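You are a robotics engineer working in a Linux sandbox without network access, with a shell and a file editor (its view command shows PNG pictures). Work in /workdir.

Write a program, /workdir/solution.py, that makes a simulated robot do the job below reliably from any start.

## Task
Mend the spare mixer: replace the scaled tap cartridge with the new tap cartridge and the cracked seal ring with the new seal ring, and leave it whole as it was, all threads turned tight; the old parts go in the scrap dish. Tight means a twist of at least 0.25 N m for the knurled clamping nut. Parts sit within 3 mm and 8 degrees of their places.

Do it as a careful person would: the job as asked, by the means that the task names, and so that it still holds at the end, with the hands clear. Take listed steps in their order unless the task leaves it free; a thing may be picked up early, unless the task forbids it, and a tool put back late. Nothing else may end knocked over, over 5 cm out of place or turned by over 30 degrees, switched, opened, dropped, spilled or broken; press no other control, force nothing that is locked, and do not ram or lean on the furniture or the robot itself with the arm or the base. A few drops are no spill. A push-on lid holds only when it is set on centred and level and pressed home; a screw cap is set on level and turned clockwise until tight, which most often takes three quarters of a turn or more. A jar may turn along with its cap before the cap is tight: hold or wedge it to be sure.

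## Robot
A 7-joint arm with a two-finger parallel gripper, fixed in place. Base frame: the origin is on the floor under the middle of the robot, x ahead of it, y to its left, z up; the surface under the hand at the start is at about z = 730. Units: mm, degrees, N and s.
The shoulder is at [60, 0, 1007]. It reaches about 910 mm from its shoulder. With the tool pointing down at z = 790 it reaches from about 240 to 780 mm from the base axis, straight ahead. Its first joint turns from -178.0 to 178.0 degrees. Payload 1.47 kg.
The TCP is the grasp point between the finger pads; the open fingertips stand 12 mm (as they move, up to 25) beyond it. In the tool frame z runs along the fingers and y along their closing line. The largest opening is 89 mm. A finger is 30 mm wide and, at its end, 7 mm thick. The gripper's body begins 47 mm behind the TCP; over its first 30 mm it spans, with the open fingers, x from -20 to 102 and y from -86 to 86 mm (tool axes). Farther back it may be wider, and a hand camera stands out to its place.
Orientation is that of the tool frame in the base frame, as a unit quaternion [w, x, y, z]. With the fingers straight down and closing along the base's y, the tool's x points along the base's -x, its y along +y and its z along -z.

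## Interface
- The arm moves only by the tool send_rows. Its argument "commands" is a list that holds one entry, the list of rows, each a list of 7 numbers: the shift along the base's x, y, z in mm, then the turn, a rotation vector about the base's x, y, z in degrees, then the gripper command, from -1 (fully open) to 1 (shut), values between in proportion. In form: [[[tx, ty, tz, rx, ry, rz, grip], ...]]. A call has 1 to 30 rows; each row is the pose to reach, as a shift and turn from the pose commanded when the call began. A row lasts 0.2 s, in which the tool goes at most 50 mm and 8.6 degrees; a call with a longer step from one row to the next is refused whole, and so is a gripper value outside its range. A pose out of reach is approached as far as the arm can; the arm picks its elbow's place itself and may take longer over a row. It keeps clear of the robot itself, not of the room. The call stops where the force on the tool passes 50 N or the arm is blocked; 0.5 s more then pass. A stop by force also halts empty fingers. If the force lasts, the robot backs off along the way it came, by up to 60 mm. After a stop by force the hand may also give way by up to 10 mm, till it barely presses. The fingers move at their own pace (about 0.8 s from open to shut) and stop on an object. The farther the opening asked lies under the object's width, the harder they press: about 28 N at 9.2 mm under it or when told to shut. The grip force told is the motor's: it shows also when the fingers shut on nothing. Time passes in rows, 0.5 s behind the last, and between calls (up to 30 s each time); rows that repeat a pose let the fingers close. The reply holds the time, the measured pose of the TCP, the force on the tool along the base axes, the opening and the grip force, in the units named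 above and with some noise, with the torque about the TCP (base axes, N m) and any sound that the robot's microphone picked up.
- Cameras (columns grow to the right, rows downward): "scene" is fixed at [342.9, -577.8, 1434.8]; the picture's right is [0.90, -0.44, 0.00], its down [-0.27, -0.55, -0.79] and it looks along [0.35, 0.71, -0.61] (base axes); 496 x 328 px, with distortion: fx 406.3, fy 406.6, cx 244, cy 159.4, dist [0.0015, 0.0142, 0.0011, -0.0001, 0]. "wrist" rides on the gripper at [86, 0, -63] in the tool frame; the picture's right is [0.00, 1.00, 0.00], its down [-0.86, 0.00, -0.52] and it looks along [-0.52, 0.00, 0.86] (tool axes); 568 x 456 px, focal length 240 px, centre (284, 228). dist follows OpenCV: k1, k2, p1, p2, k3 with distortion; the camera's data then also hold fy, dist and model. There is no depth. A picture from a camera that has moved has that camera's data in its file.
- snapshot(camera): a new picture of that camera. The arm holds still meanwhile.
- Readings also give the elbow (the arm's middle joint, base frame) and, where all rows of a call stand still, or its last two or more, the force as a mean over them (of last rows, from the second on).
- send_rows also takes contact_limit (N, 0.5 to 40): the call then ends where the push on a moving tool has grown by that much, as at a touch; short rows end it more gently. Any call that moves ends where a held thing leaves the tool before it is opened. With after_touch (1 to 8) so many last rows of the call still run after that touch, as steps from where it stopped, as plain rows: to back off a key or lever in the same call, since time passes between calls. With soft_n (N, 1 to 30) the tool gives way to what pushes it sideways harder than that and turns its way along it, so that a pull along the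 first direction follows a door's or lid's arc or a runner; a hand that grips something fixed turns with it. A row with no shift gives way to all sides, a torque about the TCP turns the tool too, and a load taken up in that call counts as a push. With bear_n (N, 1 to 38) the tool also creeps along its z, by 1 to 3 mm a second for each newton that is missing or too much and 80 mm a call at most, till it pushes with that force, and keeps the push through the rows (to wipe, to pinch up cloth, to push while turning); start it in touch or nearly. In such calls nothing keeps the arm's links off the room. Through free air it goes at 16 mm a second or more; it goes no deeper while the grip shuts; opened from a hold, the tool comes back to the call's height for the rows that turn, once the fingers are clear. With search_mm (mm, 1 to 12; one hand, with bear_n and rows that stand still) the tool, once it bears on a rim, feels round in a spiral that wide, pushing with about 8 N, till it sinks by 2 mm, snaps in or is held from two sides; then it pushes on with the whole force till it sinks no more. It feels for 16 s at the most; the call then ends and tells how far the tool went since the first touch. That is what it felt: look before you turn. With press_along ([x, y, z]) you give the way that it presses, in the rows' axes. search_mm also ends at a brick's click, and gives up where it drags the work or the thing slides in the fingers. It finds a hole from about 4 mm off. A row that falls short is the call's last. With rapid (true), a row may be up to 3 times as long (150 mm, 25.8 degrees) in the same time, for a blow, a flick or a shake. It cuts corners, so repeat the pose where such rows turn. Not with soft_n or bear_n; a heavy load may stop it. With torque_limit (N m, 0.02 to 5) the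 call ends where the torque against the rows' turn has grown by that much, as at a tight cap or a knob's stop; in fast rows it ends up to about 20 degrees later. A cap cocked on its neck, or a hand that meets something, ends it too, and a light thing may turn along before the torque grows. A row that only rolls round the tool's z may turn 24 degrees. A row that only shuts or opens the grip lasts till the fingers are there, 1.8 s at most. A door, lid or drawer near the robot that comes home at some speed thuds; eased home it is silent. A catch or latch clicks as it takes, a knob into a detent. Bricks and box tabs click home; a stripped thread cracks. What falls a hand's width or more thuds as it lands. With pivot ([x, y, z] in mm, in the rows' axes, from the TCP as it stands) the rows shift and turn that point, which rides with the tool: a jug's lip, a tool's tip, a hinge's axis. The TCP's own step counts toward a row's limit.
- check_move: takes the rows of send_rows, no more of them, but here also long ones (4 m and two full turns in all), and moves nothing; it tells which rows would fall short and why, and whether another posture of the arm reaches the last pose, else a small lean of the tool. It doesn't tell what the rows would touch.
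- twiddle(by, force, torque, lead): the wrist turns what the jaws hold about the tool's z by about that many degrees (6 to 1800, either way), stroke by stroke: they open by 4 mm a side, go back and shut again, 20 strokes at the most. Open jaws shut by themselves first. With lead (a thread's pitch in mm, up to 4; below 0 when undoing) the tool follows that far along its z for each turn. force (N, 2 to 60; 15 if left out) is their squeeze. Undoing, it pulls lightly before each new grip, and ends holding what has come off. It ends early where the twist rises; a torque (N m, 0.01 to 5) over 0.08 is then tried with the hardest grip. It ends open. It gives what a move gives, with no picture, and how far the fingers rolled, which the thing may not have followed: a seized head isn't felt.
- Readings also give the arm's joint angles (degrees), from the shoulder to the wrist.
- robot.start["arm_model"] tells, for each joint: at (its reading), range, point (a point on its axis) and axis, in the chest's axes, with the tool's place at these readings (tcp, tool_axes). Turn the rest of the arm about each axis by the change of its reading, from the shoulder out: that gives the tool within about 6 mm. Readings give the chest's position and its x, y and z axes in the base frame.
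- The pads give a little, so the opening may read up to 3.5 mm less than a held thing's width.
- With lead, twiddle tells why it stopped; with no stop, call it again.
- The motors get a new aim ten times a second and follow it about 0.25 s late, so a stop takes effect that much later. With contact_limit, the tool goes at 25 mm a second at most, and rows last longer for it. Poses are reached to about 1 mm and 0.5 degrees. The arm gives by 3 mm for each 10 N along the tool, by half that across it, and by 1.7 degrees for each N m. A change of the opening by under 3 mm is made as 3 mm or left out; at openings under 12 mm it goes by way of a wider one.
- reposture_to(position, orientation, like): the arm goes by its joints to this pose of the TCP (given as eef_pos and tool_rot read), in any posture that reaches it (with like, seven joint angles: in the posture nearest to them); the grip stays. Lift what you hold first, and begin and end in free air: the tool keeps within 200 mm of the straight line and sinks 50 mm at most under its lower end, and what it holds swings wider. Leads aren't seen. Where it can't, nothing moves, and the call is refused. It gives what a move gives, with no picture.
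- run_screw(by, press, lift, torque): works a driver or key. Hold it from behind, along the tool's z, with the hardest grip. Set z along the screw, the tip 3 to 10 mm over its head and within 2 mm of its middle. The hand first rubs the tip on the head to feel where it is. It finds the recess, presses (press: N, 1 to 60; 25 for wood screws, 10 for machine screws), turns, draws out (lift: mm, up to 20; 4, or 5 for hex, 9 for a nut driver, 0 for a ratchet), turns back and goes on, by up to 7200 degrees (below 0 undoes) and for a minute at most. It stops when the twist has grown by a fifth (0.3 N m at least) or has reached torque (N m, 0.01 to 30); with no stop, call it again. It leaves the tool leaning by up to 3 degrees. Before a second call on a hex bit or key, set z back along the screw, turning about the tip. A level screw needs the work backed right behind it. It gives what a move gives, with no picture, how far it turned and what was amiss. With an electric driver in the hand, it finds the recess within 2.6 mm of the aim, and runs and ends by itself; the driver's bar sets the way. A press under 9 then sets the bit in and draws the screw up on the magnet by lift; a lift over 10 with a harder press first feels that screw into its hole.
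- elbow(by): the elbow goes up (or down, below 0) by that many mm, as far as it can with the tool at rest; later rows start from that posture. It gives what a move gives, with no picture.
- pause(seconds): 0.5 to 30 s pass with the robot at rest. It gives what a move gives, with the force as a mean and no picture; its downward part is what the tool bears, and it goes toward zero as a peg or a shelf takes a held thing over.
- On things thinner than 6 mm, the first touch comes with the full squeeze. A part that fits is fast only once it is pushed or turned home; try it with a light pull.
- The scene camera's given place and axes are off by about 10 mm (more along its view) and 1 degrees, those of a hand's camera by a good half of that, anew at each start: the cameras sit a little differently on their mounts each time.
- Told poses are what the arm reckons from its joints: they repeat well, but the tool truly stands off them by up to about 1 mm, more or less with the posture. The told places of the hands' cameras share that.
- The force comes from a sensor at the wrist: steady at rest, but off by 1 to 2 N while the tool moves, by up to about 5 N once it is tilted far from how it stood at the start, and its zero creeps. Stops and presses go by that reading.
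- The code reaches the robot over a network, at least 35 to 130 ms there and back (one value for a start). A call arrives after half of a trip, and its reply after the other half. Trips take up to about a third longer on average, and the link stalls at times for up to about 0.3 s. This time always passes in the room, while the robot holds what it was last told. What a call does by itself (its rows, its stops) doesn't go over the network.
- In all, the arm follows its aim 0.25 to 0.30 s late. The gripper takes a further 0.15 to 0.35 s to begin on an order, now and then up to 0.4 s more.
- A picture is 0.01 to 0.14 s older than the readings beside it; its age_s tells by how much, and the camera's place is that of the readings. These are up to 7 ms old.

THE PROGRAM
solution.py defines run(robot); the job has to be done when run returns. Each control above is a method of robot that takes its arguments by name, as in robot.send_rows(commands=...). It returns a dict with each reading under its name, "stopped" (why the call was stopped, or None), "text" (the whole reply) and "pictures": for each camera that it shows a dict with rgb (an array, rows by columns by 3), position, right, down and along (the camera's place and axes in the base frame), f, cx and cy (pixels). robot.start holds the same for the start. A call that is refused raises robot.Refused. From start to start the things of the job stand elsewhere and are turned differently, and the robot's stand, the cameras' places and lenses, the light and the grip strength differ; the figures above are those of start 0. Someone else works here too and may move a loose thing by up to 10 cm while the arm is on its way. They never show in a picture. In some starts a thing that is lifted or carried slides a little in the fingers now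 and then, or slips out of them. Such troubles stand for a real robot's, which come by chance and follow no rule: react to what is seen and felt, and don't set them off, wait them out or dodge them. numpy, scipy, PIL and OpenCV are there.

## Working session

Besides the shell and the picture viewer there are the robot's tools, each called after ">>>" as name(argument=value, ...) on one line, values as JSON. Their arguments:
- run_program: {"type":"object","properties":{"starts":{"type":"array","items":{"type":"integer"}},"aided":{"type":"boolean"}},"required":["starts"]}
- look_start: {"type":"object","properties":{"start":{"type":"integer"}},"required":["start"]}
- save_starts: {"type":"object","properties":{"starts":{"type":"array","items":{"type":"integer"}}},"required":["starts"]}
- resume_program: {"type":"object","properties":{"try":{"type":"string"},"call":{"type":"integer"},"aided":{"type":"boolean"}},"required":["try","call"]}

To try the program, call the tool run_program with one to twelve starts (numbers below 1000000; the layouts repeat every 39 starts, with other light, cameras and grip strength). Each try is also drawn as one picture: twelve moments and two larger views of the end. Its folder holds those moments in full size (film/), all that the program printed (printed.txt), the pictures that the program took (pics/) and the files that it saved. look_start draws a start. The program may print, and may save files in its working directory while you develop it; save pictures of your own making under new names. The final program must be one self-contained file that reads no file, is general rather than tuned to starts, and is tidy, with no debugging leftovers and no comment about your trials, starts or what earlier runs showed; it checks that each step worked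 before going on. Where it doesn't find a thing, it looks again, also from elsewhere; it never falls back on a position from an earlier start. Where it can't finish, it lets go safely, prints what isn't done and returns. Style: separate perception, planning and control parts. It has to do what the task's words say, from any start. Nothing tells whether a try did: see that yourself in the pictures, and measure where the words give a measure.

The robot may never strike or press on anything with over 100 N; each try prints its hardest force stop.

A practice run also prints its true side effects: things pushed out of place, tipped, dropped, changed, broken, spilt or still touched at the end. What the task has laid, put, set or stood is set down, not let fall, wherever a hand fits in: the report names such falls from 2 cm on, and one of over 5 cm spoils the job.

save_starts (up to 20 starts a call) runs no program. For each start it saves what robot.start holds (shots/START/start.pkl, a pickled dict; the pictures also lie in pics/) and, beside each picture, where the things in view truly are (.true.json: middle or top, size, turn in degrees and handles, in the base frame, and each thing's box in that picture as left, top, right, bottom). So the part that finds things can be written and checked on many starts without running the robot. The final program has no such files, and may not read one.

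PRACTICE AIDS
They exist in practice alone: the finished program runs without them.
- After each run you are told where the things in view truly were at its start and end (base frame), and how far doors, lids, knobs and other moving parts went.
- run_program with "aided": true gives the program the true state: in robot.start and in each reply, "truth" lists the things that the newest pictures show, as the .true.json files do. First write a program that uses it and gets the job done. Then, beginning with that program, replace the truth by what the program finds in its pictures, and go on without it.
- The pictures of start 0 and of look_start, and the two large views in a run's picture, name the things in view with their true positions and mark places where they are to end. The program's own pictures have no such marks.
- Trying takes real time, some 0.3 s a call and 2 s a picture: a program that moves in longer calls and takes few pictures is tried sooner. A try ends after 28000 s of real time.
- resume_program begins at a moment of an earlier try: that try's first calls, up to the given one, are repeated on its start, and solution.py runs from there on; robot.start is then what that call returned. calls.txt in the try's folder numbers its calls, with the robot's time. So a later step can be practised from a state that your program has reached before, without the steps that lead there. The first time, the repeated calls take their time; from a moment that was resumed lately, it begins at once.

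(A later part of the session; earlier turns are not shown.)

```bash
cd /workdir && cat src/7_job.py dev/debug.py dev/ed.py dev/show.py; cat dev/lib.py
```

```text
# =====================================================================================
# The job
# =====================================================================================

STROKE = 135.0
TIGHT = 0.45


class Job:
    """The steps of the repair.  Each can be taken up again from wherever it was broken off."""

    def __init__(self, robot):
        self.fitter = Fitter(robot)
        self.arm, self.world = self.fitter.arm, self.fitter.world

    def steps(self):
        world = self.world
        return [("find the things", self.fitter.survey),
                ("take the handle off", lambda: self.take_off(world.handle)),
                ("take the dome cover off", lambda: self.take_off(world.dome)),
                ("undo the clamping nut", lambda: self.take_off(world.nut)),
                ("take the scaled cartridge and the cracked ring out", self.take_out_old_parts),
                ("put the old parts in the scrap dish", self.scrap_old_parts),
                ("fit the new cartridge", self.fit_cartridge),
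                ("fit the new ring", self.fit_ring),
                ("screw the clamping nut tight", self.fit_nut),
                ("press the dome cover on", lambda: self.press_on(world.dome)),
                ("press the handle on", lambda: self.press_on(world.handle)),
                ("check the work", self.check_work)]

    # ----- stripping -----

    def grasp_in_place(self, part, grip):
        options = grasps(part, grip, (0,), self.world)
        if not options:
            raise Trouble(f"the hand can't get at the {part.name}")
        self.fitter.grasp(part, grip, options[0][1])

    def take_off(self, part):
        if not self.fitter.load and self.world.on_mixer(part):
            self.grasp_in_place(part, part.grips[0])
            if part is self.world.nut:
                self.unscrew()
            self.arm.lift(12, 2.0)
            self.fitter.lift_clear()
        if self.fitter.load:
            self.fitter.park()

    def wind_back(self, roll):
        """Take a new grip on the nut with the wrist at this roll."""
        load, self.fitter.load = self.fitter.load, {}
        self.arm.open(NUT_GRIP.width + 11)
        self.arm.spin(self.arm.roll - roll)
        self.arm.shut()
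        self.fitter.load = load
        self.fitter.check_grip()

    def unscrew(self):
        """Turn the nut stroke by stroke until it follows a light pull."""
        for _ in range(10):
            self.wind_back(STROKE)
            self.arm.spin(2 * STROKE, THREAD_PITCH * 2 * STROKE / 360, 15.0)
            held_at = self.arm.aim
            if self.arm.feel(shift(0, 0, 5) @ held_at, 4, 0.7):
                return
            self.arm.move(line(self.arm.aim, held_at))
        raise Trouble("the clamping nut does not come off")

    def hook_old_ring(self):
        """Lift the old ring and hook it over the cartridge's shoulder.

        Only what is inside keeps it round in the fingers, so it leaves the mixer with the cartridge.
        """
        ring, cartridge, fitter = self.world.old_ring, self.world.old_cartridge, self.fitter
        ring.pose = self.world.seat(ring)
        self.grasp_in_place(ring, ROUND_GRIP._replace(spins=(90, 270)))
        self.arm.lift(cartridge.seat + SHOULDER + 2 - ring.seat, 3.0)
        self.arm.move(line(self.arm.aim, shift(7.7 * cartridge.pose[:3, 1]) @ self.arm.aim, step=2.0))
        self.arm.feel(shift(0, 0, -5) @ self.arm.aim, 2, 0.5)
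        fitter.release()
        if not fitter.find_hooked(ring, cartridge):
            ring.pose = self.world.seat(ring)
            raise Trouble("the cracked ring is not to be seen on the cartridge")

    def take_out_old_parts(self):
        world, fitter = self.world, self.fitter
        ring, cartridge = world.old_ring, world.old_cartridge
        if not fitter.load and world.on_mixer(cartridge):
            if not is_hooked(ring, cartridge):
                self.hook_old_ring()
            if not is_hooked(ring, cartridge):
                raise Trouble("the cracked ring slid back")
            self.grasp_in_place(cartridge, STEM_GRIP)
            fitter.load[ring], ring.pose = inverse(self.arm.tool) @ ring.pose, None
            self.arm.lift(40, 3.0)
            fitter.lift_clear()
        if fitter.load:
            rider = inverse(fitter.load[cartridge]) @ fitter.load[ring]
            fitter.put(lambda: unhooking_spots(cartridge, rider, world), True)
            ring.pose = None
            fitter.find(cartridge, [fitter.look()])

    def scrap_old_parts(self):
        world, fitter = self.world, self.fitter
        ring, cartridge = world.old_ring, world.old_cartridge
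        for _ in range(3):
            if not fitter.find_hooked(ring, cartridge) or not is_hooked(ring, cartridge):
                break
            last = fitter.level_ring(ring, cartridge, cartridge.pose[2, 3] + 1)
            self.arm.feel(last, 3)
            fitter.release()
        for part in (cartridge, ring):
            if part.pose is None:
                fitter.find(part)
            if not world.in_dish(part):
                if not fitter.take(part, dish_spots(part, world)):
                    raise Trouble(f"the {part.name} can't be brought to the dish")
                fitter.put(lambda: dish_spots(part, world), True)
                fitter.find(part, [fitter.look()])

    # ----- putting together -----

    def fetch(self, part, goals, identify=None):
        """Take a part so that it can go on the mixer, by way of the open table if need be."""
        fitter = self.fitter
        for _ in range(3):
            if fitter.load:
                return
            if identify:
                identify(part)
            if not fitter.take(part, goals, identify):
                if not fitter.take(part, free_spots(part, self.world)):
                    break
                fitter.park()
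        raise Trouble(f"the hand can't get at the {part.name}")

    def fit_cartridge(self):
        cartridge, fitter = self.world.new_cartridge, self.fitter
        goals = [(0.0, self.world.seat(cartridge))]
        self.fetch(cartridge, goals, fitter.find_rib)
        tool = fitter.bring_over(goals)
        if not fitter.lower_onto(tool, 2.5, 8, 4):
            fitter.lift_clear()
            raise Trouble("the new cartridge does not go in")
        fitter.release()
        cartridge.pose = goals[0][1]

    def fit_ring(self):
        world, fitter = self.world, self.fitter
        ring, cartridge = world.new_ring, world.new_cartridge
        if fitter.load or not world.on_mixer(ring):
            goals = hooking_spots(cartridge, world)
            self.fetch(ring, goals)
            tool = fitter.bring_over(goals)
            if not fitter.lower_onto(tool, 4.5, 3, 2):
                fitter.lift_clear()
                raise Trouble("the new ring does not go over the cartridge")
            fitter.release(13)
        if not fitter.find_hooked(ring, cartridge):
            raise Trouble("the new ring is not on the cartridge")
        last = fitter.level_ring(ring, cartridge, world.seat(ring)[2, 3])
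        seated = fitter.lower_onto(last, 2.5, 5, 2.5)
        fitter.release()
        if not seated:
            raise Trouble("the new ring does not go down on its seat")
        ring.pose = world.seat(ring)

    def fit_nut(self):
        world, fitter, nut = self.world, self.fitter, self.world.nut
        if fitter.load or not world.on_mixer(nut):
            goals = turned_round(world.seat(nut) @ shift(0, 0, 4))
            self.fetch(nut, goals)
            if not fitter.lower_onto(fitter.bring_over(goals), 2.5, 6, 3):
                fitter.lift_clear()
                raise Trouble("the clamping nut does not find the thread")
            fitter.release()
        nut.pose = world.seat(nut) @ shift(0, 0, 4)
        self.grasp_in_place(nut, NUT_GRIP)
        for _ in range(10):
            self.wind_back(-STROKE)
            if not self.arm.spin(-2 * STROKE, -THREAD_PITCH * 2 * STROKE / 360, 9.0, torque_limit=0.3):
                self.wind_back(self.arm.roll - 40 if self.arm.roll > 60 else self.arm.roll)
                if not self.arm.spin(-20, 0, 1.5, torque_limit=TIGHT) and "torque" in self.arm.stopped:
                    fitter.release()
                    nut.pose = world.seat(nut)
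                    return
        fitter.release()
        raise Trouble("the clamping nut does not get tight")

    def press_on(self, part):
        world, fitter = self.world, self.fitter
        seat = world.seat(part)
        goals = turned_round(seat) if part is world.dome else [(0.0, seat)]
        self.fetch(part, goals)
        tool = fitter.bring_over(goals)
        if not fitter.lower_onto(tool, 3.5, 5, 3):
            fitter.lift_clear()
            raise Trouble(f"the {part.name} does not go on")
        for force in (28, 38):
            touching = self.arm.tool
            self.arm.feel(shift(0, 0, -force * 0.95) @ self.arm.aim, force, force / 30)
            snapped = "snap" in self.arm.text
            if not self.arm.stopped:
                self.arm.move(line(self.arm.aim, shift(0, 0, -1.5) @ touching, step=4.0))
            if snapped:
                break
        else:
            raise Trouble(f"the {part.name} does not snap on")
        fitter.release()
        part.pose = seat

    def check_work(self):
        world, fitter = self.world, self.fitter
        views = fitter.look_round(apply(world.mixer.pose, (30, 0, 100)), 230, (-60, 60))
        for part in (world.dome, world.handle):
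            pose, score = fitted_poses(part, [world.seat(part)], grid(0, 1), ON_AXIS, views, world.around(part))[0]
            if score < SURE or apart(pose, world.seat(part)) > 3:
                raise Trouble(f"the {part.name} does not sit as it should")

    # ----- troubles -----

    def persist(self, step):
        """Do a step, picking up after its troubles; give the last trouble if it can't be done."""
        trouble = None
        for _ in range(6):
            try:
                if isinstance(trouble, Lost):
                    self.recover()
                step()
                return None
            except Trouble as latest:
                trouble = latest
        return trouble

    def recover(self):
        """Find again what slipped out of the fingers."""
        fitter = self.fitter
        lost, fitter.load = list(fitter.load), {}
        for part in lost:
            part.last_place = self.arm.tool[:3, 3]
        for part in lost:
            fitter.find(part)

    def give_up(self):
        pass


def run(robot):
    job = Job(robot)
    steps = job.steps()
    for index, (_, step) in enumerate(steps):
        trouble = job.persist(step)
        if trouble:
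            job.give_up()
            print(f"Stopped, since {trouble}. Not done: " + "; ".join(words for words, _ in steps[index:]))
            return
    print("The mixer is mended.")


# ---------------- development overlay ----------------
import pickle, time, traceback
np.set_printoptions(precision=1, suppress=True, linewidth=220)
NAMES = {"handle": "tap handle", "dome cover": "dome cover", "clamping nut": "knurled clamping nut", "cracked ring": "cracked seal ring",
         "new ring": "new seal ring", "scaled cartridge": "scaled tap cartridge", "new cartridge": "new tap cartridge", "scrap dish": "scrap dish"}
DBG = dict(calls=0, truth={}, pics=0, depth=0, log=[], t0=time.process_time())
TRACE = open('trace.txt', 'w')
def say(*a): print(f"{DBG['calls']:4d}", " " * DBG['depth'], *a, file=TRACE, flush=True)
class Spy:
    def __init__(s, r):
        s.r, s.start, s.Refused = r, r.start, r.Refused
        s.see(r.start)
    def see(s, reply):
        if reply.get('pictures'):
            DBG['truth'] = {t['name']: t for t in reply.get('truth') or []}
    def __getattr__(s, name):
        def call(**k):
            reply = getattr(s.r, name)(**k); DBG['calls'] += 1; s.see(reply)
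            if name != 'snapshot':
                ex = [l.split('; the commanded')[0].replace('the force on the tool changed by as much as was asked', 'touch') for l in reply['text'].split('\n') if l.split(':')[0] not in ('time_s', 'eef_pos', 'tool_rot', 'contact_force', 'wrist_torque', 'width', 'gripper_force', 'elbow', 'chest position', 'chest axes', 'joint angles', 'mean force', 'stops so far') and not l.startswith('joints allow')]
                if ex: say('  *', name, {a: b for a, b in k.items() if a != 'commands'}, np.array(reply['eef_pos']), 'F', np.array(reply['contact_force']), 'w', reply['width'], 'j7 %.0f' % reply['joint angles'][6], ' | '.join(ex)[:200])
            return reply
        return call
def truth_of(thing):
    for n, t in DBG['truth'].items():
        if n == NAMES.get(thing.name) or (thing.name == 'clamping nut' and 'nut' in n): return t
def versus(thing, pose):
    if pose is None: return 'none'
    mid = apply(pose, thing.centre); s = f"{mid} yaw {heading(pose[:3, 0]):.0f} tilt {tilt_of(pose):.0f}"
    t = truth_of(thing)
    if t:
        c = np.array(t.get('centre', t.get('top'))); e = mid - c
        if thing.name == 'scrap dish': e[2] = 0
        s += f" | err {e} truth yaw {t['yaw']:.0f} tilt {t.get('tilt')}" + (' BADEST' if np.linalg.norm(e) > 3 else '')
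    return s
def trace(cls, name, after=None, before=None):
    old = getattr(cls, name)
    def new(self, *a, **k):
        if before is not False: say(name, *[x.name for x in a if isinstance(x, Thing)])
        DBG['depth'] += 1
        try: r = old(self, *a, **k)
        except Trouble as e:
            if not getattr(e, 'told', 0): say('TROUBLE', type(e).__name__, e, 'at', self.arm.tool[:3, 3], 'w', self.arm.width); e.told = 1
            raise
        finally: DBG['depth'] -= 1
        if after: after(self, r, *a)
        return r
    setattr(cls, name, new)
def wrapf(name, after):
    old = globals()[name]
    def new(*a, **k):
        t = time.process_time(); r = old(*a, **k); after(r, time.process_time() - t, *a); return r
    globals()[name] = new
_view = Camera.view
def view(self, picture, tool, opening, load=()):
    v = _view(self, picture, tool, opening, load); v.index = DBG['calls']
    w = DBG['job'].world
    DBG['log'].append(dict(call=DBG['calls'], tool=tool, opening=opening, mount=self.mount, table=self.table_colour, load=[(t.name, h) for t, h in load],
                           poses={t.name: t.pose for t in w.things}, truth=DBG['truth'], rim=w.rim))
    pickle.dump(DBG['log'], open('log.pkl', 'wb'))
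    return v
Camera.view = view
SC = []
wrapf('pose_on_table', lambda r, t, *a: SC.append('%.2f' % r.score))
def said_locate(r, t, thing, views, world):
    say('locate', thing.name, [v.index for v in views], '/'.join(SC), versus(thing, r), '%.1fs' % t); SC.clear()
wrapf('locate', said_locate)
wrapf('search_card', lambda r, t, *a: (say('card', SC, apply(r[0], (62.8, 0, 134)), '%.0f' % heading(r[0][:3, 0]), '%.1fs' % t), SC.clear()))
wrapf('ring_on', lambda r, t, c, ring, low, views, o: say('ring on', ring.name, [v.index for v in views], '%.2f' % r.score, versus(ring, r.pose)))
wrapf('held_pose', lambda r, t, part, tool, hold, view, others: say('hold', 'SLID %s' % (inverse(tool) @ r.pose - hold)[:3, 3] if apart(r.pose, tool @ hold) > 0.01 else 'kept', '%.2f' % r.score, versus(part, r.pose)))
wrapf('bare_neck', lambda r, t, *a: say('bare neck %.2f' % r))
wrapf('rib_sighting', lambda r, t, *a: r is None or say('rib %.2f at %.0f' % (r.score, heading(r.pose[:3, 0]))))
wrapf('transfer', lambda r, t, *a: say('transfer', None if r is None else f"w {r[0].width} lean {lean_of(r[1]):.0f} roll {posture(r[1]).roll:.0f}", '%.1fs' % t))
trace(Fitter, 'survey', lambda s, r: say('mixer', s.world.mixer.pose[:3, 3], '%.1f' % heading(s.world.mixer.pose[:3, 0]), 'mount', s.camera.mount[:3, 3]))
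trace(Fitter, 'grasp', lambda s, r, *a: say(' held w', s.arm.width, s.arm.tool[:3, 3], 'lean %.0f j7 %.0f/%.0f' % (lean_of(s.arm.tool), s.arm.roll, posture(s.arm.tool).roll)))
trace(Fitter, 'find_rib', lambda s, r, c: say(' rib', versus(c, c.pose)))
trace(Fitter, 'lower_onto', lambda s, r, tool, *a: say(' lowered', r, (s.arm.tool - tool)[:3, 3]))
for n in ('take', 'put', 'find_hooked', 'level_ring', 'review', 'bring_over'): trace(Fitter, n)
for n in ('go', 'find'): trace(Fitter, n, before=False)
for n in ('take_off', 'take_out_old_parts', 'scrap_old_parts', 'fit_cartridge', 'fit_ring', 'fit_nut', 'press_on', 'check_work', 'recover', 'give_up'): trace(Job, n)
_init = Job.__init__
def init(self, robot):
    DBG['job'] = self; _init(self, robot)
Job.__init__ = init
_run = run
def run(robot):
    try: _run(Spy(robot))
    except Exception: print('CRASH', traceback.format_exc()[-600:]); say('CRASH', traceback.format_exc())
    import resource
    say('cpu %.0f s, mem %.0f MB' % (time.process_time() - DBG['t0'], resource.getrusage(resource.RUSAGE_SELF).ru_maxrss / 1024))
def sub(f,a,b,n=1):
    f='/workdir/src/'+[x for x in __import__('os').listdir('/workdir/src') if x.startswith(str(f))][0]
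    s=open(f).read(); assert s.count(a)>=1,(f,a); open(f,'w').write(s.replace(a,b) if n==0 else s.replace(a,b,n))
# show.py cols k run:call[,call..][:half] ...   overlay of the beliefs held at the next picture
exec(open('/workdir/dev/lib.py').read())
cols,k=int(sys.argv[1]),float(sys.argv[2]); ims=[]
for a in sys.argv[3:]:
    run,calls,*h=a.split(':'); L=Log(run)
    for c in map(int,calls.split(',')):
        w=L.world(c); v=L.view(c,w)
        items=[] if os.environ.get('BARE') else w.around()+[(t.shape,v.tool@hh) for t,hh in v.load]
        if h: ims.append(draw(v,items,apply(v.tool,(0,0,float(h[1]) if len(h)>1 else 40)),int(h[0]),k))
        else: ims.append(draw(v,items,None,0,k))
sheet(ims,cols)
import glob,pickle,os,sys,json,time
import numpy as np,cv2
np.set_printoptions(precision=2,suppress=True,linewidth=200,legacy="1.25")
for _f in sorted(glob.glob('/workdir/src/[0-7]_*.py')): exec(compile(open(_f).read(),_f,'exec'))
class Log:
    def __init__(s,run):
        s.dir=f'/workdir/runs/{run}' if '_start' in run else glob.glob(f'/workdir/runs/{run}*')[0]; L=pickle.load(open(s.dir+'/log.pkl','rb'))
        P=sorted(glob.glob(s.dir+'/pics/*_wrist.png'),key=lambda p:int(os.path.basename(p).split('_')[0]))
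        s.E={}
        for e,p in zip(L,P): e['png']=p; s.E[e['call']]=e
        s.final=L[-1]['mount']
    def world(s,c):
        w=World(); e=s.E[c]; w.rim=e['rim']
        for t in w.things: t.pose=e['poses'][t.name]
        return w
    def view(s,c,w=None,mount=None):
        e=s.E[c]; d=json.load(open(e['png'][:-3]+'json')); d['rgb']=cv2.imread(e['png'])[:,:,::-1]
        cam=Camera.__new__(Camera); cam.mount=s.final if mount is None else mount; cam.table_colour=e['table']
        w=w or s.world(c); by={t.name:t for t in w.things}
        v=cam.view(d,e['tool'],e['opening'],[(by[n],h) for n,h in e['load']]); v.rgb=d['rgb']; v.name=f"{os.path.basename(s.dir)}:{c}"; v.tool=e['tool']; v.truth=e['truth']; v.index=c
        v.load=[(by[n],h) for n,h in e['load']]
        return v
def bright(rgb):
    im=rgb.astype(np.float32); im=im/np.percentile(im,97)
    return np.clip(im**0.7*235,0,255).astype(np.uint8)[:,:,::-1]
def draw(v,items,centre=None,half=80,k=3,others=()):
    if centre is None: x0=y0=0; size=(int(568*k),int(456*k))
    else: x0,y0=np.round(v.project(np.array(centre,float))).astype(int)-half; size=(int(2*half*k),)*2
    im=cv2.warpAffine(bright(v.rgb),np.array([[k,0,-x0*k],[0,k,-y0*k]],float),size,flags=cv2.INTER_CUBIC)
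    for i,(sh,po) in enumerate(items):
        P,N=v.outline(sh,po,[it for j,it in enumerate(items) if j!=i]+list(others),4)
        for u in v.project(apply(po,P)):
            cv2.circle(im,tuple(np.round((u-[x0,y0])*k*16).astype(int)),int(8+2*k),(0,255,0),-1,cv2.LINE_AA,4)
    cv2.putText(im,v.name,(4,14),0,0.45,(0,255,255),1)
    return im
def sheet(ims,cols,out='/workdir/tmp/m.png'):
    ims=list(ims); h=max(i.shape[0] for i in ims); w=max(i.shape[1] for i in ims)
    ims=[cv2.copyMakeBorder(i,0,h-i.shape[0],0,w-i.shape[1],0) for i in ims]
    while len(ims)%cols: ims.append(ims[0]*0)
    cv2.imwrite(out,np.vstack([np.hstack(ims[r:r+cols]) for r in range(0,len(ims),cols)]))
NAMES = {"handle": "tap handle", "dome cover": "dome cover", "clamping nut": "knurled clamping nut", "cracked ring": "cracked seal ring",
         "new ring": "new seal ring", "scaled cartridge": "scaled tap cartridge", "new cartridge": "new tap cartridge", "scrap dish": "scrap dish"}
def true_pose(t,truth):
    r=truth.get(NAMES.get(t.name))
    if not r or r.get('tilt',0)>2: return None
    if t.name=='scrap dish':
        c=r.get('top',r.get('centre')); return upright(c[0],c[1],730,r['yaw'])
    return shift(np.array(r['centre'],float))@turn(0,0,r['yaw'])@shift(-t.centre)
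def layout(s):
    l=pickle.load(open('/workdir/dev/layouts.pkl','rb'))[s]; w=World(); w.assembled_at(l['mixer'])
    w.rim=np.array([[-1,0,200.],[1,0,-1100],[0,1,-480],[0,-1,-480]]) if s!=6 else l['rim']
    for n in ('card','dish','new_cartridge','new_ring'): getattr(w,n).pose=l[n]
    y=apply(inverse(w.mixer.pose),w.card.pose[:3,3])[1]
    if y<140: w.card.pose=shift(w.mixer.pose[:3,1]*min(140-y,40))@w.card.pose
    return w
```

```bash
cd /workdir && ls runs/035_start10; sed -n 1,400p runs/035_start10/trace.txt | cut -c1-200 | sed -n 15,70p
```

```text
calls.txt
film
film.png
log.pkl
pics
printed.txt
solution.py
trace.txt
  26      * send_rows {'contact_limit': 3} [564.6 109.5 756.4] F [-0.5 -0.2  0.5] w 43.7 j7 -6 stopped in row 11: touch
  29    locate handle [29] 0.45 [544.8  75.3 743. ] yaw -120 tilt 0 | err [-0.2  0.3  0. ] truth yaw -120 tilt 0 0.3s
  29  take_off dome cover
  29   grasp dome cover
  33    held w 54.0 [714.7 108.9 862. ] lean 0 j7 1/-6
  34     * send_rows {} [714.7 109.6 874. ] F [-0.2  0.  -0.1] w 54.0 j7 0 heard: pop
  35   put
  37    hold kept 0.37 [639.5 259.1 830.6] yaw -150 tilt 0 | err [-0.5  1.1 -0.4] truth yaw -75 tilt 0
  40      * send_rows {'contact_limit': 3} [639.6 259.2 757.8] F [-0.1 -0.2  0.6] w 54.0 j7 5 stopped in row 11: touch
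  43    locate dome cover [43] 0.37/0.37 [639.8 259.9 750.5] yaw -150 tilt 0 | err [-0.2  1.9  0.5] truth yaw -75 tilt 0 0.2s
  43  take_off clamping nut
  43   grasp clamping nut
  47    held w 47.3 [714.8 109.  868.4] lean 0 j7 0/-6
  52     * send_rows {'contact_limit': 4} [714.4 109.  869.6] F [-1.8 -1.4  0.4] w 47.3 j7 -126 stopped in row 4: touch
  58     * send_rows {'contact_limit': 4} [714.4 108.8 871. ] F [-0.8 -0.1 -0.7] w 46.8 j7 -135 stopped in row 6: touch
  64     * send_rows {'contact_limit': 4} [714.4 109.  872. ] F [-0.4  0.  -0.5] w 46.5 j7 -135 stopped in row 5: touch
  72     * send_rows {} [714.6 109.  918.7] F [-0.2 -0.3  0.2] w 32.8 j7 -137 stopped in row 6: the held thing left the tool
  72   TROUBLE Lost the part slipped out of the fingers at [714.6 109.  918.7] w 32.8
  72  recover
  75    locate clamping nut [75] 0.25 none 0.2s
  77    locate clamping nut [77] 0.22 none 0.1s
  80       * elbow {'by': 200} [712.1 167.5 916.8] F [-0.3 -0.3  0.3] w 0.0 j7 -71 out of reach, approached as far as the arm can: row 1
  83    locate clamping nut [79, 83] 0.11 none 0.4s
  87    locate clamping nut [85, 87] 0.12 none 0.3s
  92    locate clamping nut [89, 92] 0.02 none 0.4s
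  93       * elbow {'by': 200} [ 717.1 -148.8  916.8] F [-0.4  0.2 -0.2] w 0.0 j7 77 out of reach, approached as far as the arm can: row 1
  97    locate clamping nut [95, 97] 0.27 [630.2  15.1 741.5] yaw -0 tilt 0 | err [ -84.8  -92.9 -115.5] truth yaw -89 tilt 0 BADEST 0.2s
  97  take_off clamping nut
  97  take_out_old_parts
  97   grasp cracked ring
 101    held w 47.3 [714.4 108.9 857.1] lean 0 j7 15/9
 104     * send_rows {'contact_limit': 2} [722.1 109.7 885.5] F [ 0.2 -0.2  0.1] w 47.3 j7 14 stopped in row 5: touch
 106   find_hooked cracked ring scaled cartridge
 110    ring on cracked ring [108, 110] 0.25 [716.6 111.4 836. ] yaw -0 tilt 0 | err [ -6.4   3.4 -28. ] truth yaw -91 tilt 1 BADEST
 110    bare neck 0.78
 110   TROUBLE Trouble the cracked ring is not to be seen on the cartridge at [710.9 106.7 940. ] w 62.4
 110  take_out_old_parts
 110   grasp cracked ring
 113    held w 46.5 [714.2 109.6 856.7] lean 0 j7 14/10
 118   find_hooked cracked ring scaled cartridge
 122    ring on cracked ring [120, 122] 0.24 [718.  108.4 852.8] yaw -0 tilt 33 | err [-1.   1.4 -1.2] truth yaw -90 tilt 31
 124    ring on cracked ring [120, 122, 124] 0.23 [717.6 109.9 852.8] yaw -15 tilt 33 | err [-1.4  2.9 -1.2] truth yaw -90 tilt 31 BADEST
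 126    ring on cracked ring [120, 122, 124, 126] 0.23 [715.8 108.9 836. ] yaw -0 tilt 0 | err [ -3.2   1.9 -18. ] truth yaw -90 tilt 31 BADEST
 126   TROUBLE Trouble the cracked ring is not to be seen on the cartridge at [716.3 104.8 940.5] w 62.4
 126  take_out_old_parts
 126   grasp cracked ring
 127       * elbow {'by': 200} [716.6 105.6 940.5] F [-0.2 -0.2 -0.2] w 62.4 j7 -132 out of reach, approached as far as the arm can: row 1
 130    held w 48.7 [714.3 109.4 856.4] lean 0 j7 10/10
 135   find_hooked cracked ring scaled cartridge
 139    ring on cracked ring [137, 139] 0.28 [713.4 109.  836. ] yaw -0 tilt 0 | err [  1.4   2.  -15. ] truth yaw -93 tilt 2 BADEST
 139    bare neck 0.70
 139   TROUBLE Trouble the cracked ring is not to be seen on the cartridge at [711.1 106.2 941.1] w 61.6
 139  take_out_old_parts
 139   grasp cracked ring
 142    held w 47.9 [714.4 109.1 856.4] lean 0 j7 10/10
 147   find_hooked cracked ring scaled cartridge
```

```bash
cd /workdir && cat runs/035_start7/trace.txt | cut -c1-200 | sed -n 8,150p
```

```text
  13  take_off handle
  13   grasp handle
  18    held w 43.5 [664.6 107.8 902.3] lean 0 j7 -41/-50
  19     * send_rows {} [664.3 108.  914. ] F [ 0.1  0.  -1.2] w 43.5 j7 -42 heard: pop
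  20   put
  22    hold kept 0.32 [505.5  27.6 822.4] yaw 150 tilt 0 | err [-0.5  0.6 -0.6] truth yaw 150 tilt 0
  25      * send_rows {'contact_limit': 3} [539.4   8.7 756.4] F [0.  0.  0.2] w 43.5 j7 66 stopped in row 11: touch
  28    locate handle [28] 0.40/0.40 [505.5  28.  743. ] yaw 150 tilt 0 | err [-0.5  1.   0. ] truth yaw 150 tilt 0 2.1s
  28  take_off dome cover
  28   grasp dome cover
  32    held w 54.1 [664.6 108.4 861.7] lean 0 j7 2/-5
  33     * send_rows {} [664.5 108.4 874. ] F [ 0.  -0.1 -0.5] w 54.1 j7 2 heard: pop
  34   put
  35       * send_rows {} [589.7 257.7 900.2] F [ 0.  -0.3 -0.2] w 1.9 j7 5 heard: thud | stopped in row 10: the held thing left the tool
  35     TROUBLE Lost the part slipped out of the fingers at [589.7 257.7 900.2] w 1.9
  35  recover
  37    locate dome cover [37] 0.35 [589.3 257.6 750.5] yaw -0 tilt 0 | err [-0.7  0.6  0.5] truth yaw -83 tilt 0 0.2s
  37  take_off dome cover
  37  take_off clamping nut
  37   grasp clamping nut
  41    held w 47.4 [664.5 108.2 868.5] lean 0 j7 1/-5
  46     * send_rows {'contact_limit': 4} [665.  108.3 869.4] F [-2.  -0.8  0.9] w 47.4 j7 -124 stopped in row 4: touch
  52     * send_rows {'contact_limit': 4} [664.9 108.1 871.4] F [-0.4 -0.3 -0.6] w 47.4 j7 -135 stopped in row 5: touch
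  58     * send_rows {'contact_limit': 4} [665.1 108.4 873. ] F [ 0.1  0.2 -0.5] w 47.4 j7 -136 stopped in row 6: touch
  64     * send_rows {'contact_limit': 4} [664.7 108.4 873.7] F [-0.2 -0.2 -0.7] w 46.7 j7 -135 stopped in row 6: touch
  72   put
  73       * elbow {'by': 200} [664.4 108.5 933.6] F [-0.2  0.1 -1.2] w 46.7 j7 -148 out of reach, approached as far as the arm can: row 1
  75    hold SLID [-0.2  0.1  6.2] 0.43 [464.4 233.2 815.2] yaw -150 tilt 1 | err [-0.6  0.2 -0.8] truth yaw 52 tilt 1
  78      * send_rows {'contact_limit': 3} [464.6 233.3 763.6] F [-0.3 -0.1  0.5] w 46.4 j7 2 stopped in row 11: touch
  81    locate clamping nut [81] 0.51 [465.4 233.4 741.5] yaw -149 tilt 0 | err [-0.6  0.4 -0.5] truth yaw 52 tilt 0 0.1s
  81  take_out_old_parts
  81   grasp cracked ring
  85    held w 47.4 [664.7 108.7 856.7] lean 0 j7 8/10
  88     * send_rows {'contact_limit': 2} [672.4 108.6 884.4] F [0.1 0.1 0.6] w 47.4 j7 8 stopped in row 9: touch
  90   find_hooked cracked ring scaled cartridge
  94    ring on cracked ring [92, 94] 0.39 [668.4 108.6 852.8] yaw 15 tilt 33 | err [-0.6  0.6 -1.2] truth yaw -88 tilt 31
  94   grasp scaled cartridge
  98    held w 9.3 [664.5 108.2 898.9] lean 0 j7 9/10
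 100   put
 102    hold kept 0.30 [ 668.5 -146.7  844.1] yaw 119 tilt 0 | err [0.5 1.3 0.1] truth yaw 119 tilt 0
 102     locate scrap dish [102] 0.41 [ 659.9 -134.3  743.8] yaw 118 tilt 0 | err [-0.1  1.7  0. ] truth yaw -62 tilt 0 0.3s
 105      * send_rows {'contact_limit': 3} [ 668.3 -146.9  810.8] F [0.2 0.1 0.2] w 9.0 j7 123 stopped in row 12: touch
 108    locate scaled cartridge [108] 0.37/0.37 [ 667.8 -146.7  768. ] yaw 119 tilt 0 | err [-1.2  0.3 -0. ] truth yaw 119 tilt 0 1.0s
 108  scrap_old_parts
 108   find_hooked cracked ring scaled cartridge
 112    ring on cracked ring [110, 112] 0.43 [ 665.6 -148.4  764.7] yaw -150 tilt 33 | err [0.6 0.6 0.7] truth yaw 119 tilt 35
 112   level_ring cracked ring scaled cartridge
 112    grasp cracked ring
 116     held w 47.4 [ 656.3 -153.9  780.2] lean 33 j7 -86/-102
 120     * send_rows {'contact_limit': 3} [ 667.4 -147.4  794.9] F [-0.3  0.   0.8] w 47.4 j7 -45 stopped in row 5: touch
 122   find_hooked cracked ring scaled cartridge
 126    ring on cracked ring [124, 126] 0.40 [ 667.2 -147.8  764.7] yaw -150 tilt 33 | err [0.2 0.2 0.7] truth yaw 119 tilt 33
 126   level_ring cracked ring scaled cartridge
 126    grasp cracked ring
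 129     held w 47.4 [ 658.2 -152.7  780.4] lean 33 j7 -88/-101
 133     * send_rows {'contact_limit': 3} [ 667.4 -147.8  795.1] F [-0.2  0.3  1. ] w 47.4 j7 -46 stopped in row 4: touch
 135   find_hooked cracked ring scaled cartridge
 139    ring on cracked ring [137, 139] 0.39 [ 667.3 -147.3  764.7] yaw -150 tilt 33 | err [0.3 0.7 0.7] truth yaw 120 tilt 33
 139   level_ring cracked ring scaled cartridge
 139    grasp cracked ring
 142     held w 47.4 [ 658.  -153.   780.6] lean 33 j7 -91/-101
 146     * send_rows {'contact_limit': 3} [ 667.2 -147.2  795.7] F [-0.3  0.3  1. ] w 47.4 j7 -48 stopped in row 4: touch
 148  fit_cartridge
 148   find_rib new cartridge
 151     locate new cartridge [151] 0.38/0.38 [515.6 390.2 764. ] yaw -9 tilt 0 | err [-0.4  0.2 -0. ] truth yaw -7 tilt 0 0.7s
 151    rib -0.04 at -177
 154     locate new cartridge [154] 0.50 [515.5 390.6 764. ] yaw -7 tilt 0 | err [-0.5  0.6 -0. ] truth yaw -7 tilt 0 0.3s
 154    rib 0.88 at -7
 154    rib [515.5 390.6 764. ] yaw -7 tilt 0 | err [-0.5  0.6 -0. ] truth yaw -7 tilt 0
 154   take new cartridge
 154    transfer w 34.7 lean 0 roll 3 0.0s
 157     locate new cartridge [157] 0.36/0.36 [515.6 390.5 764. ] yaw -7 tilt 0 | err [-0.4  0.5 -0. ] truth yaw -7 tilt 0 0.6s
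 157    grasp new cartridge
 159     held w 34.9 [515.1 391.7 783. ] lean 0 j7 6/3
 160   bring_over
 162    hold kept 0.33 [662.8 108.  897.7] yaw -90 tilt 0 | err [-1.2  1.  -0.3] truth yaw -90 tilt 0
 162   lower_onto
 164    lowered True [ 0.1  0.2 -0.3]
 166  fit_ring
 166   take new ring
 166    transfer w 5.6 lean 18 roll -96 0.2s
 169     locate new ring [169] 0.55 [538.5 132.4 734. ] yaw -0 tilt 0 | err [-0.5  0.4  0. ] truth yaw 90 tilt 0 0.1s
 169    grasp new ring
 172     held w 5.8 [558.3 125.  758.9] lean 18 j7 -93/-97
 173   bring_over
 175    hold kept 0.31 [664.3 101.3 909.8] yaw -180 tilt 0 | err [ 1.3  1.3 -0.2] truth yaw 20 tilt 3
 175   lower_onto
 177    lowered True [ 0.8 -0.7 -0.9]
 179   find_hooked new ring new cartridge
 183    ring on new ring [181, 183] 0.36 [664.  105.3 852.8] yaw -90 tilt 33 | err [-0.   1.3 -1.2] truth yaw 19 tilt 31
 183   level_ring new ring new cartridge
 183    grasp new ring
 188     held w 47.7 [663.4  94.9 868.7] lean 33 j7 65/68
 191   lower_onto
 192      * send_rows {'contact_limit': 4} [664.6 108.1 855.4] F [-0.2  0.2  0.8] w 47.7 j7 92 stopped in row 22: touch
 192    lowered True [ 0.1 -0.3  0.3]
 194  fit_nut
 194   take clamping nut
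 194    transfer w 47 lean 0 roll -2 0.1s
 197     locate clamping nut [197] 0.57 [465.3 233.4 741.5] yaw -149 tilt 0 | err [-0.7  0.4 -0.5] truth yaw 52 tilt 0 0.1s
 197    grasp clamping nut
 200     held w 46.7 [464.9 233.1 757.8] lean 0 j7 -2/-1
 201   bring_over
 202       * send_rows {} [465.1 233.5 864.1] F [-0.4  0.   0.1] w 0.0 j7 -2 stopped in row 5: the held thing left the tool
 202     TROUBLE Lost the part slipped out of the fingers at [465.1 233.5 864.1] w 0.0
 202  recover
 204    locate clamping nut [204] 0.55 [464.2 232.6 741.5] yaw 0 tilt 0 | err [-0.8  0.6 -0.5] truth yaw 54 tilt 0 0.2s
 204  fit_nut
 204   take clamping nut
 204    transfer w 47 lean 0 roll -0 0.1s
 207     locate clamping nut [207] 0.55 [464.3 233.  741.5] yaw 0 tilt 0 | err [-0.7  1.  -0.5] truth yaw 54 tilt 0 0.1s
 207    grasp clamping nut
 210     held w 46.7 [464.7 232.9 758. ] lean 0 j7 0/-1
 211   bring_over
 213    hold kept 0.40 [664.3 107.8 917.8] yaw -165 tilt 0 | err [ 0.3  0.8 -0.2] truth yaw 39 tilt 0
 213   lower_onto
 215      * send_rows {'contact_limit': 4} [665.1 108.3 873. ] F [-0.3  0.2  0.2] w 46.7 j7 -8 stopped in row 13: touch
 215    lowered True [ 0.2 -0.1 -0. ]
 217   grasp clamping nut
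 219    held w 46.7 [664.8 108.1 872.7] lean 0 j7 -8/-5
 239     * send_rows {'torque_limit': 0.3} [664.5 109.  867.9] F [-0.7  0.6  2. ] w 46.4 j7 -102 stopped in row 3: the torque grew by the amount asked
 243     * send_rows {'torque_limit': 0.45} [664.6 108.9 867.7] F [-0.3  0.3  1.6] w 46.4 j7 -100 stopped in row 3: the torque grew by the amount asked
 245  press_on dome cover
 245   take dome cover
 245    transfer w 52.6 lean 0 roll -4 0.1s
 248     locate dome cover [248] 0.30/0.30 [589.4 258.1 750.5] yaw -0 tilt 0 | err [-0.6  1.1  0.5] truth yaw -83 tilt 0 0.3s
 248    grasp dome cover
 251     held w 52.8 [589.3 258.2 757.9] lean 0 j7 -3/-5
 252   bring_over
 254    hold kept 0.26 [664.2 107.9 925.9] yaw -164 tilt 0 | err [ 0.2  0.9 -0.1] truth yaw -97 tilt 0
 254   lower_onto
 256      * send_rows {'contact_limit': 4} [664.8 108.6 863. ] F [-0.4  0.1  0.9] w 52.8 j7 -6 stopped in row 20: touch
 256    lowered True [0.3 0.3 1.1]
 257     * send_rows {'contact_limit': 28} [664.9 108.3 861.8] F [-1.2  0.   3. ] w 52.8 j7 -6 heard: snap | stopped in row 21: touch
 259  press_on handle
 259   take handle
 259    transfer w 44 lean 0 roll 46 0.0s
 262     locate handle [262] 0.41 [505.1  27.7 743. ] yaw 150 tilt 0 | err [-0.9  0.7  0. ] truth yaw 150 tilt 0 0.3s
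 262    grasp handle
 265     held w 43.5 [539.    8.7 756.2] lean 0 j7 40/45
 266   bring_over
 269    hold kept 0.36 [664.8  69.3 919.4] yaw -90 tilt 0 | err [-0.2  0.3 -0.6] truth yaw -90 tilt 1
 269   lower_onto
```

```bash
cd /workdir && for s in 7 9 8 10 3; do echo == $s; cat runs/035_start$s/printed.txt | cut -c1-600; done; sed -n 25,45p runs/035_start7/calls.txt | cut -c1-200
```

```text
== 7
The mixer is mended.
== 9
The mixer is mended.
== 8
Stopped, since the hand can't get at the new ring. Not done: fit the new ring; screw the clamping nut tight; press the dome cover on; press the handle on; check the work
== 10
Stopped, since the fingers did not get hold of the scaled cartridge. Not done: take the scaled cartridge and the cracked ring out; put the old parts in the scrap dish; fit the new cartridge; fit the new ring; screw the clamping nut tight; press the dome cover on; press the handle on; check the work
== 3
Stopped, since the hand met something on its way. Not done: take the scaled cartridge and the cracked ring out; put the old parts in the scrap dish; fit the new cartridge; fit the new ring; screw the clamping nut tight; press the dome cover on; press the handle on; check the work
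25 73.6 s send_rows
26 75.3 s send_rows
27 77.8 s send_rows
28 77.9 s snapshot
29 81.6 s send_rows
30 87.0 s send_rows
31 90.8 s send_rows
32 93.0 s send_rows
33 94.9 s send_rows
34 97.5 s send_rows
35 100.6 s send_rows
36 103.8 s send_rows
37 103.9 s snapshot
38 106.1 s send_rows
39 110.5 s send_rows
40 113.1 s send_rows
41 115.3 s send_rows
42 116.8 s send_rows
43 118.9 s send_rows
44 120.9 s send_rows
45 125.4 s send_rows
```

```bash
cd /workdir && cat runs/035_start3/trace.txt | cut -c1-200 | sed -n 1,62p;  cat runs/035_start3/trace.txt | cut -c1-200 | tail -40
```

```text
   0  survey
   5   card ['0.26', '0.18'] [  392.7 -1106.4   864. ] -21 1.2s
  13   TROUBLE Trouble the mixer does not look as it should at [ 370.4 -602.9  959.6] w 88.8
  13  survey
  18   card ['0.27', '0.40'] [814.8 -93.2 864. ] 4 1.3s
  19      * elbow {'by': 200} [ 331.9 -186.  1100.1] F [-0.1  0.2  0.1] w 88.8 j7 120 out of reach, approached as far as the arm can: row 1
  26      * elbow {'by': 200} [658.8 -26.8 959.2] F [-0.2  0.2 -0.3] w 88.8 j7 -24 out of reach, approached as far as the arm can: row 1
  29   card ['0.47'] [828.  -75.2 864. ] 4 1.3s
  29    locate scrap dish [21, 23, 25, 29] 0.35 [ 529.9 -218.   743.7] yaw 117 tilt 0 | err [ 8.9 -0.   0. ] truth yaw -65 tilt 0 BADEST 2.1s
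  29    locate new cartridge [21, 23, 25, 29] 0.12 none 1.7s
  33    locate new cartridge [31, 33] 0.30 [677.  -90.8 764. ] yaw 34 tilt 0 | err [ 4.   6.2 -0. ] truth yaw 35 tilt 0 BADEST 0.9s
  33    locate new ring [21, 23, 25, 29] 0.37 [747.  205.6 734. ] yaw -0 tilt 0 | err [ 8.  -0.4  0. ] truth yaw 57 tilt 0 BADEST 0.7s
  33  mixer [621.9   5.5 730. ] -90.1 mount [ 89.4  -7.2 -68.9]
  33  take_off handle
  33   grasp handle
  35       * elbow {'by': 200} [642.4  58.3 899.8] F [-0.5  0.1 -0.1] w 63.9 j7 -60 out of reach, approached as far as the arm can: row 1
  38    held w 43.7 [616.8  10.1 902.9] lean 1 j7 -52/-59
  39     * send_rows {} [617.4   9.7 907.2] F [-7.4  5.  -6.5] w 43.7 j7 -53 heard: pop
  40   put
  42    hold kept 0.06 [432.5   5.5 822.2] yaw -180 tilt 0 | err [ 1.5 -0.5  0.2] truth yaw -180 tilt 0
  45      * send_rows {'contact_limit': 3} [473.1   4.2 756.8] F [-0.2  0.3 -0.2] w 43.7 j7 35 stopped in row 11: touch
  48    locate handle [48] 0.44 [431.7  12.9 743. ] yaw -180 tilt 0 | err [-0.3  6.9 -0. ] truth yaw -180 tilt 0 BADEST 0.3s
  48  take_off dome cover
  48   grasp dome cover
  52      * send_rows {} [622.    6.2 862. ] F [-1.   2.7  1.2] w 52.9 j7 6 heard: pop
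  52    held w 52.9 [622.    6.2 862. ] lean 0 j7 6/0
  53     * send_rows {} [621.6   6.3 862.9] F [  9.1   3.9 -16.8] w 52.9 j7 6 heard: snap
  54     * send_rows {} [621.5   5.3 934.6] F [-0.5  0.2 -0.5] w 52.9 j7 5 heard: pop
  54   put
  56    hold kept 0.08 [546.3 155.4 830.2] yaw -150 tilt 0 | err [6.3 3.4 0.2] truth yaw -60 tilt 0 BADEST
  59      * send_rows {'contact_limit': 3} [547.3 155.4 758.6] F [-0.7 -0.1  0.1] w 52.9 j7 1 stopped in row 11: touch
  62    locate dome cover [62] 0.35/0.36 [535.8 155.6 750.5] yaw -150 tilt 0 | err [-5.2  3.6  0.5] truth yaw -60 tilt 0 BADEST 0.2s
  62  take_off clamping nut
  62   grasp clamping nut
  66    held w 46.5 [622.1   7.7 869.2] lean 0 j7 6/0
  71     * send_rows {'contact_limit': 4} [614.9   7.9 869.3] F [-3.  -0.1  1.3] w 46.5 j7 -125 stopped in row 5: touch
  77     * send_rows {'contact_limit': 4} [614.7   7.7 870.9] F [-1.4 -1.1 -0.8] w 47.1 j7 -134 stopped in row 5: touch
  83     * send_rows {'contact_limit': 4} [615.3   7.6 872.5] F [-0.8  0.1 -1. ] w 47.1 j7 -135 stopped in row 5: touch
  89     * send_rows {'contact_limit': 4} [615.1   7.9 873.4] F [-0.7  0.  -0.7] w 47.1 j7 -135 stopped in row 5: touch
  97   put
  98       * elbow {'by': 200} [615.    7.6 934. ] F [-0.3 -0.2 -1.1] w 47.1 j7 -141 out of reach, approached as far as the arm can: row 1
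 100    hold kept 0.10 [622.  255.3 821.4] yaw -150 tilt 0 | err [-1.  -0.7 -0.6] truth yaw 43 tilt 1
 103      * send_rows {'contact_limit': 3} [622.2 256.  758.5] F [-0.3 -0.3  0.4] w 47.1 j7 3 stopped in row 11: touch
 106    locate clamping nut [106] 0.62 [617.1 260.  741.5] yaw -150 tilt 0 | err [-5.9  4.  -0.5] truth yaw 43 tilt 0 BADEST 0.1s
 106  take_out_old_parts
 106   grasp cracked ring
 110    held w 47.1 [621.7   6.5 856.6] lean 0 j7 3/0
 113     * send_rows {'contact_limit': 2} [630.3   5.4 884.6] F [-0.6  0.1  0.3] w 47.1 j7 3 stopped in row 6: touch
 115   find_hooked cracked ring scaled cartridge
 119    ring on cracked ring [117, 119] 0.18 [621.1   8.3 852.8] yaw -165 tilt 33 | err [ 2.1  1.3 -1.2] truth yaw -88 tilt 31
 121    ring on cracked ring [117, 119, 121] 0.17 [616.9  11.8 863.2] yaw 150 tilt 3 | err [-2.1  4.8  9.2] truth yaw -88 tilt 31 BADEST
 123    ring on cracked ring [117, 119, 121, 123] 0.15 [616.5  10.7 863.2] yaw 120 tilt 3 | err [-2.5  3.7  9.2] truth yaw -88 tilt 31 BADEST
 123   TROUBLE Trouble the cracked ring is not to be seen on the cartridge at [630.8   6.5 924.2] w 62.3
 123  take_out_old_parts
 123   grasp cracked ring
 126    held w 46.7 [622.4   6.4 856.5] lean 0 j7 1/0
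 131   find_hooked cracked ring scaled cartridge
 135    ring on cracked ring [133, 135] 0.20 [620.7   7.9 852.8] yaw -165 tilt 33 | err [ 2.7 -0.1 -1.2] truth yaw -85 tilt 28
 137    ring on cracked ring [133, 135, 137] 0.16 [616.7  11.8 863.1] yaw 150 tilt 3 | err [-1.3  3.8  9.1] truth yaw -85 tilt 28 BADEST
 139    ring on cracked ring [133, 135, 137, 139] 0.15 [614.    9.9 858.8] yaw 150 tilt 18 | err [-4.   1.9  4.8] truth yaw -85 tilt 28 BADEST
 139   TROUBLE Trouble the cracked ring is not to be seen on the cartridge at [630.3   6.4 924.4] w 62.1
 139  take_out_old_parts
 115   find_hooked cracked ring scaled cartridge
 119    ring on cracked ring [117, 119] 0.18 [621.1   8.3 852.8] yaw -165 tilt 33 | err [ 2.1  1.3 -1.2] truth yaw -88 tilt 31
 121    ring on cracked ring [117, 119, 121] 0.17 [616.9  11.8 863.2] yaw 150 tilt 3 | err [-2.1  4.8  9.2] truth yaw -88 tilt 31 BADEST
 123    ring on cracked ring [117, 119, 121, 123] 0.15 [616.5  10.7 863.2] yaw 120 tilt 3 | err [-2.5  3.7  9.2] truth yaw -88 tilt 31 BADEST
 123   TROUBLE Trouble the cracked ring is not to be seen on the cartridge at [630.8   6.5 924.2] w 62.3
 123  take_out_old_parts
 123   grasp cracked ring
 126    held w 46.7 [622.4   6.4 856.5] lean 0 j7 1/0
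 131   find_hooked cracked ring scaled cartridge
 135    ring on cracked ring [133, 135] 0.20 [620.7   7.9 852.8] yaw -165 tilt 33 | err [ 2.7 -0.1 -1.2] truth yaw -85 tilt 28
 137    ring on cracked ring [133, 135, 137] 0.16 [616.7  11.8 863.1] yaw 150 tilt 3 | err [-1.3  3.8  9.1] truth yaw -85 tilt 28 BADEST
 139    ring on cracked ring [133, 135, 137, 139] 0.15 [614.    9.9 858.8] yaw 150 tilt 18 | err [-4.   1.9  4.8] truth yaw -85 tilt 28 BADEST
 139   TROUBLE Trouble the cracked ring is not to be seen on the cartridge at [630.3   6.4 924.4] w 62.1
 139  take_out_old_parts
 139   grasp cracked ring
 142    held w 47.1 [622.1   7.  857.4] lean 0 j7 1/1
 147   find_hooked cracked ring scaled cartridge
 151    ring on cracked ring [149, 151] 0.16 [619.8   7.4 852.8] yaw -165 tilt 33 | err [-1.2  3.4 -8.2] truth yaw -103 tilt 42 BADEST
 153    ring on cracked ring [149, 151, 153] 0.18 [614.2  11.7 863.2] yaw 135 tilt 3 | err [-6.8  7.7  2.2] truth yaw -103 tilt 42 BADEST
 155    ring on cracked ring [149, 151, 153, 155] 0.16 [613.9  11.3 863.2] yaw 135 tilt 3 | err [-7.1  7.3  2.2] truth yaw -103 tilt 42 BADEST
 155   TROUBLE Trouble the cracked ring is not to be seen on the cartridge at [631.1   6.2 924.7] w 62.1
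 155  take_out_old_parts
 155   grasp cracked ring
 158    held w 45.5 [622.3   4.9 857.3] lean 0 j7 -0/0
 161     * send_rows {'contact_limit': 2} [629.9   6.  884. ] F [-0.2 -0.3  0.2] w 45.5 j7 0 stopped in row 7: touch
 163   find_hooked cracked ring scaled cartridge
 167    ring on cracked ring [165, 167] 0.16 [619.9   6.7 852.8] yaw -165 tilt 33 | err [ -4.1  -1.3 -20.2] truth yaw -100 tilt 53 BADEST
 169    ring on cracked ring [165, 167, 169] 0.16 [613.6  11.9 863.2] yaw 135 tilt 3 | err [-10.4   3.9  -9.8] truth yaw -100 tilt 53 BADEST
 171    ring on cracked ring [165, 167, 169, 171] 0.15 [613.4  11.8 863.2] yaw 150 tilt 3 | err [-10.6   3.8  -9.8] truth yaw -100 tilt 53 BADEST
 171   TROUBLE Trouble the cracked ring is not to be seen on the cartridge at [630.4   6.4 924.1] w 62.3
 171  take_out_old_parts
 171   grasp cracked ring
 174    held w 47.1 [621.8   6.7 856.2] lean 0 j7 -1/0
 176     * send_rows {} [629.7   6.4 886.2] F [0.4 1.2 0.2] w 25.5 j7 -0 stopped in row 4: the held thing left the tool
 176   TROUBLE Lost the part slipped out of the fingers at [629.7   6.4 886.2] w 25.5
 176  recover
 177       * send_rows {} [636.9 -37.3 906.8] F [ 0.  -0.7 -0.5] w 45.3 j7 68 stopped in row 22: the force on the tool passed its limit at 50 N (the readings are from after the stop)
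 177     TROUBLE Trouble the hand met something on its way at [636.9 -37.3 906.8] w 45.3
 177  give_up
 177  cpu 50 s, mem 356 MB
```

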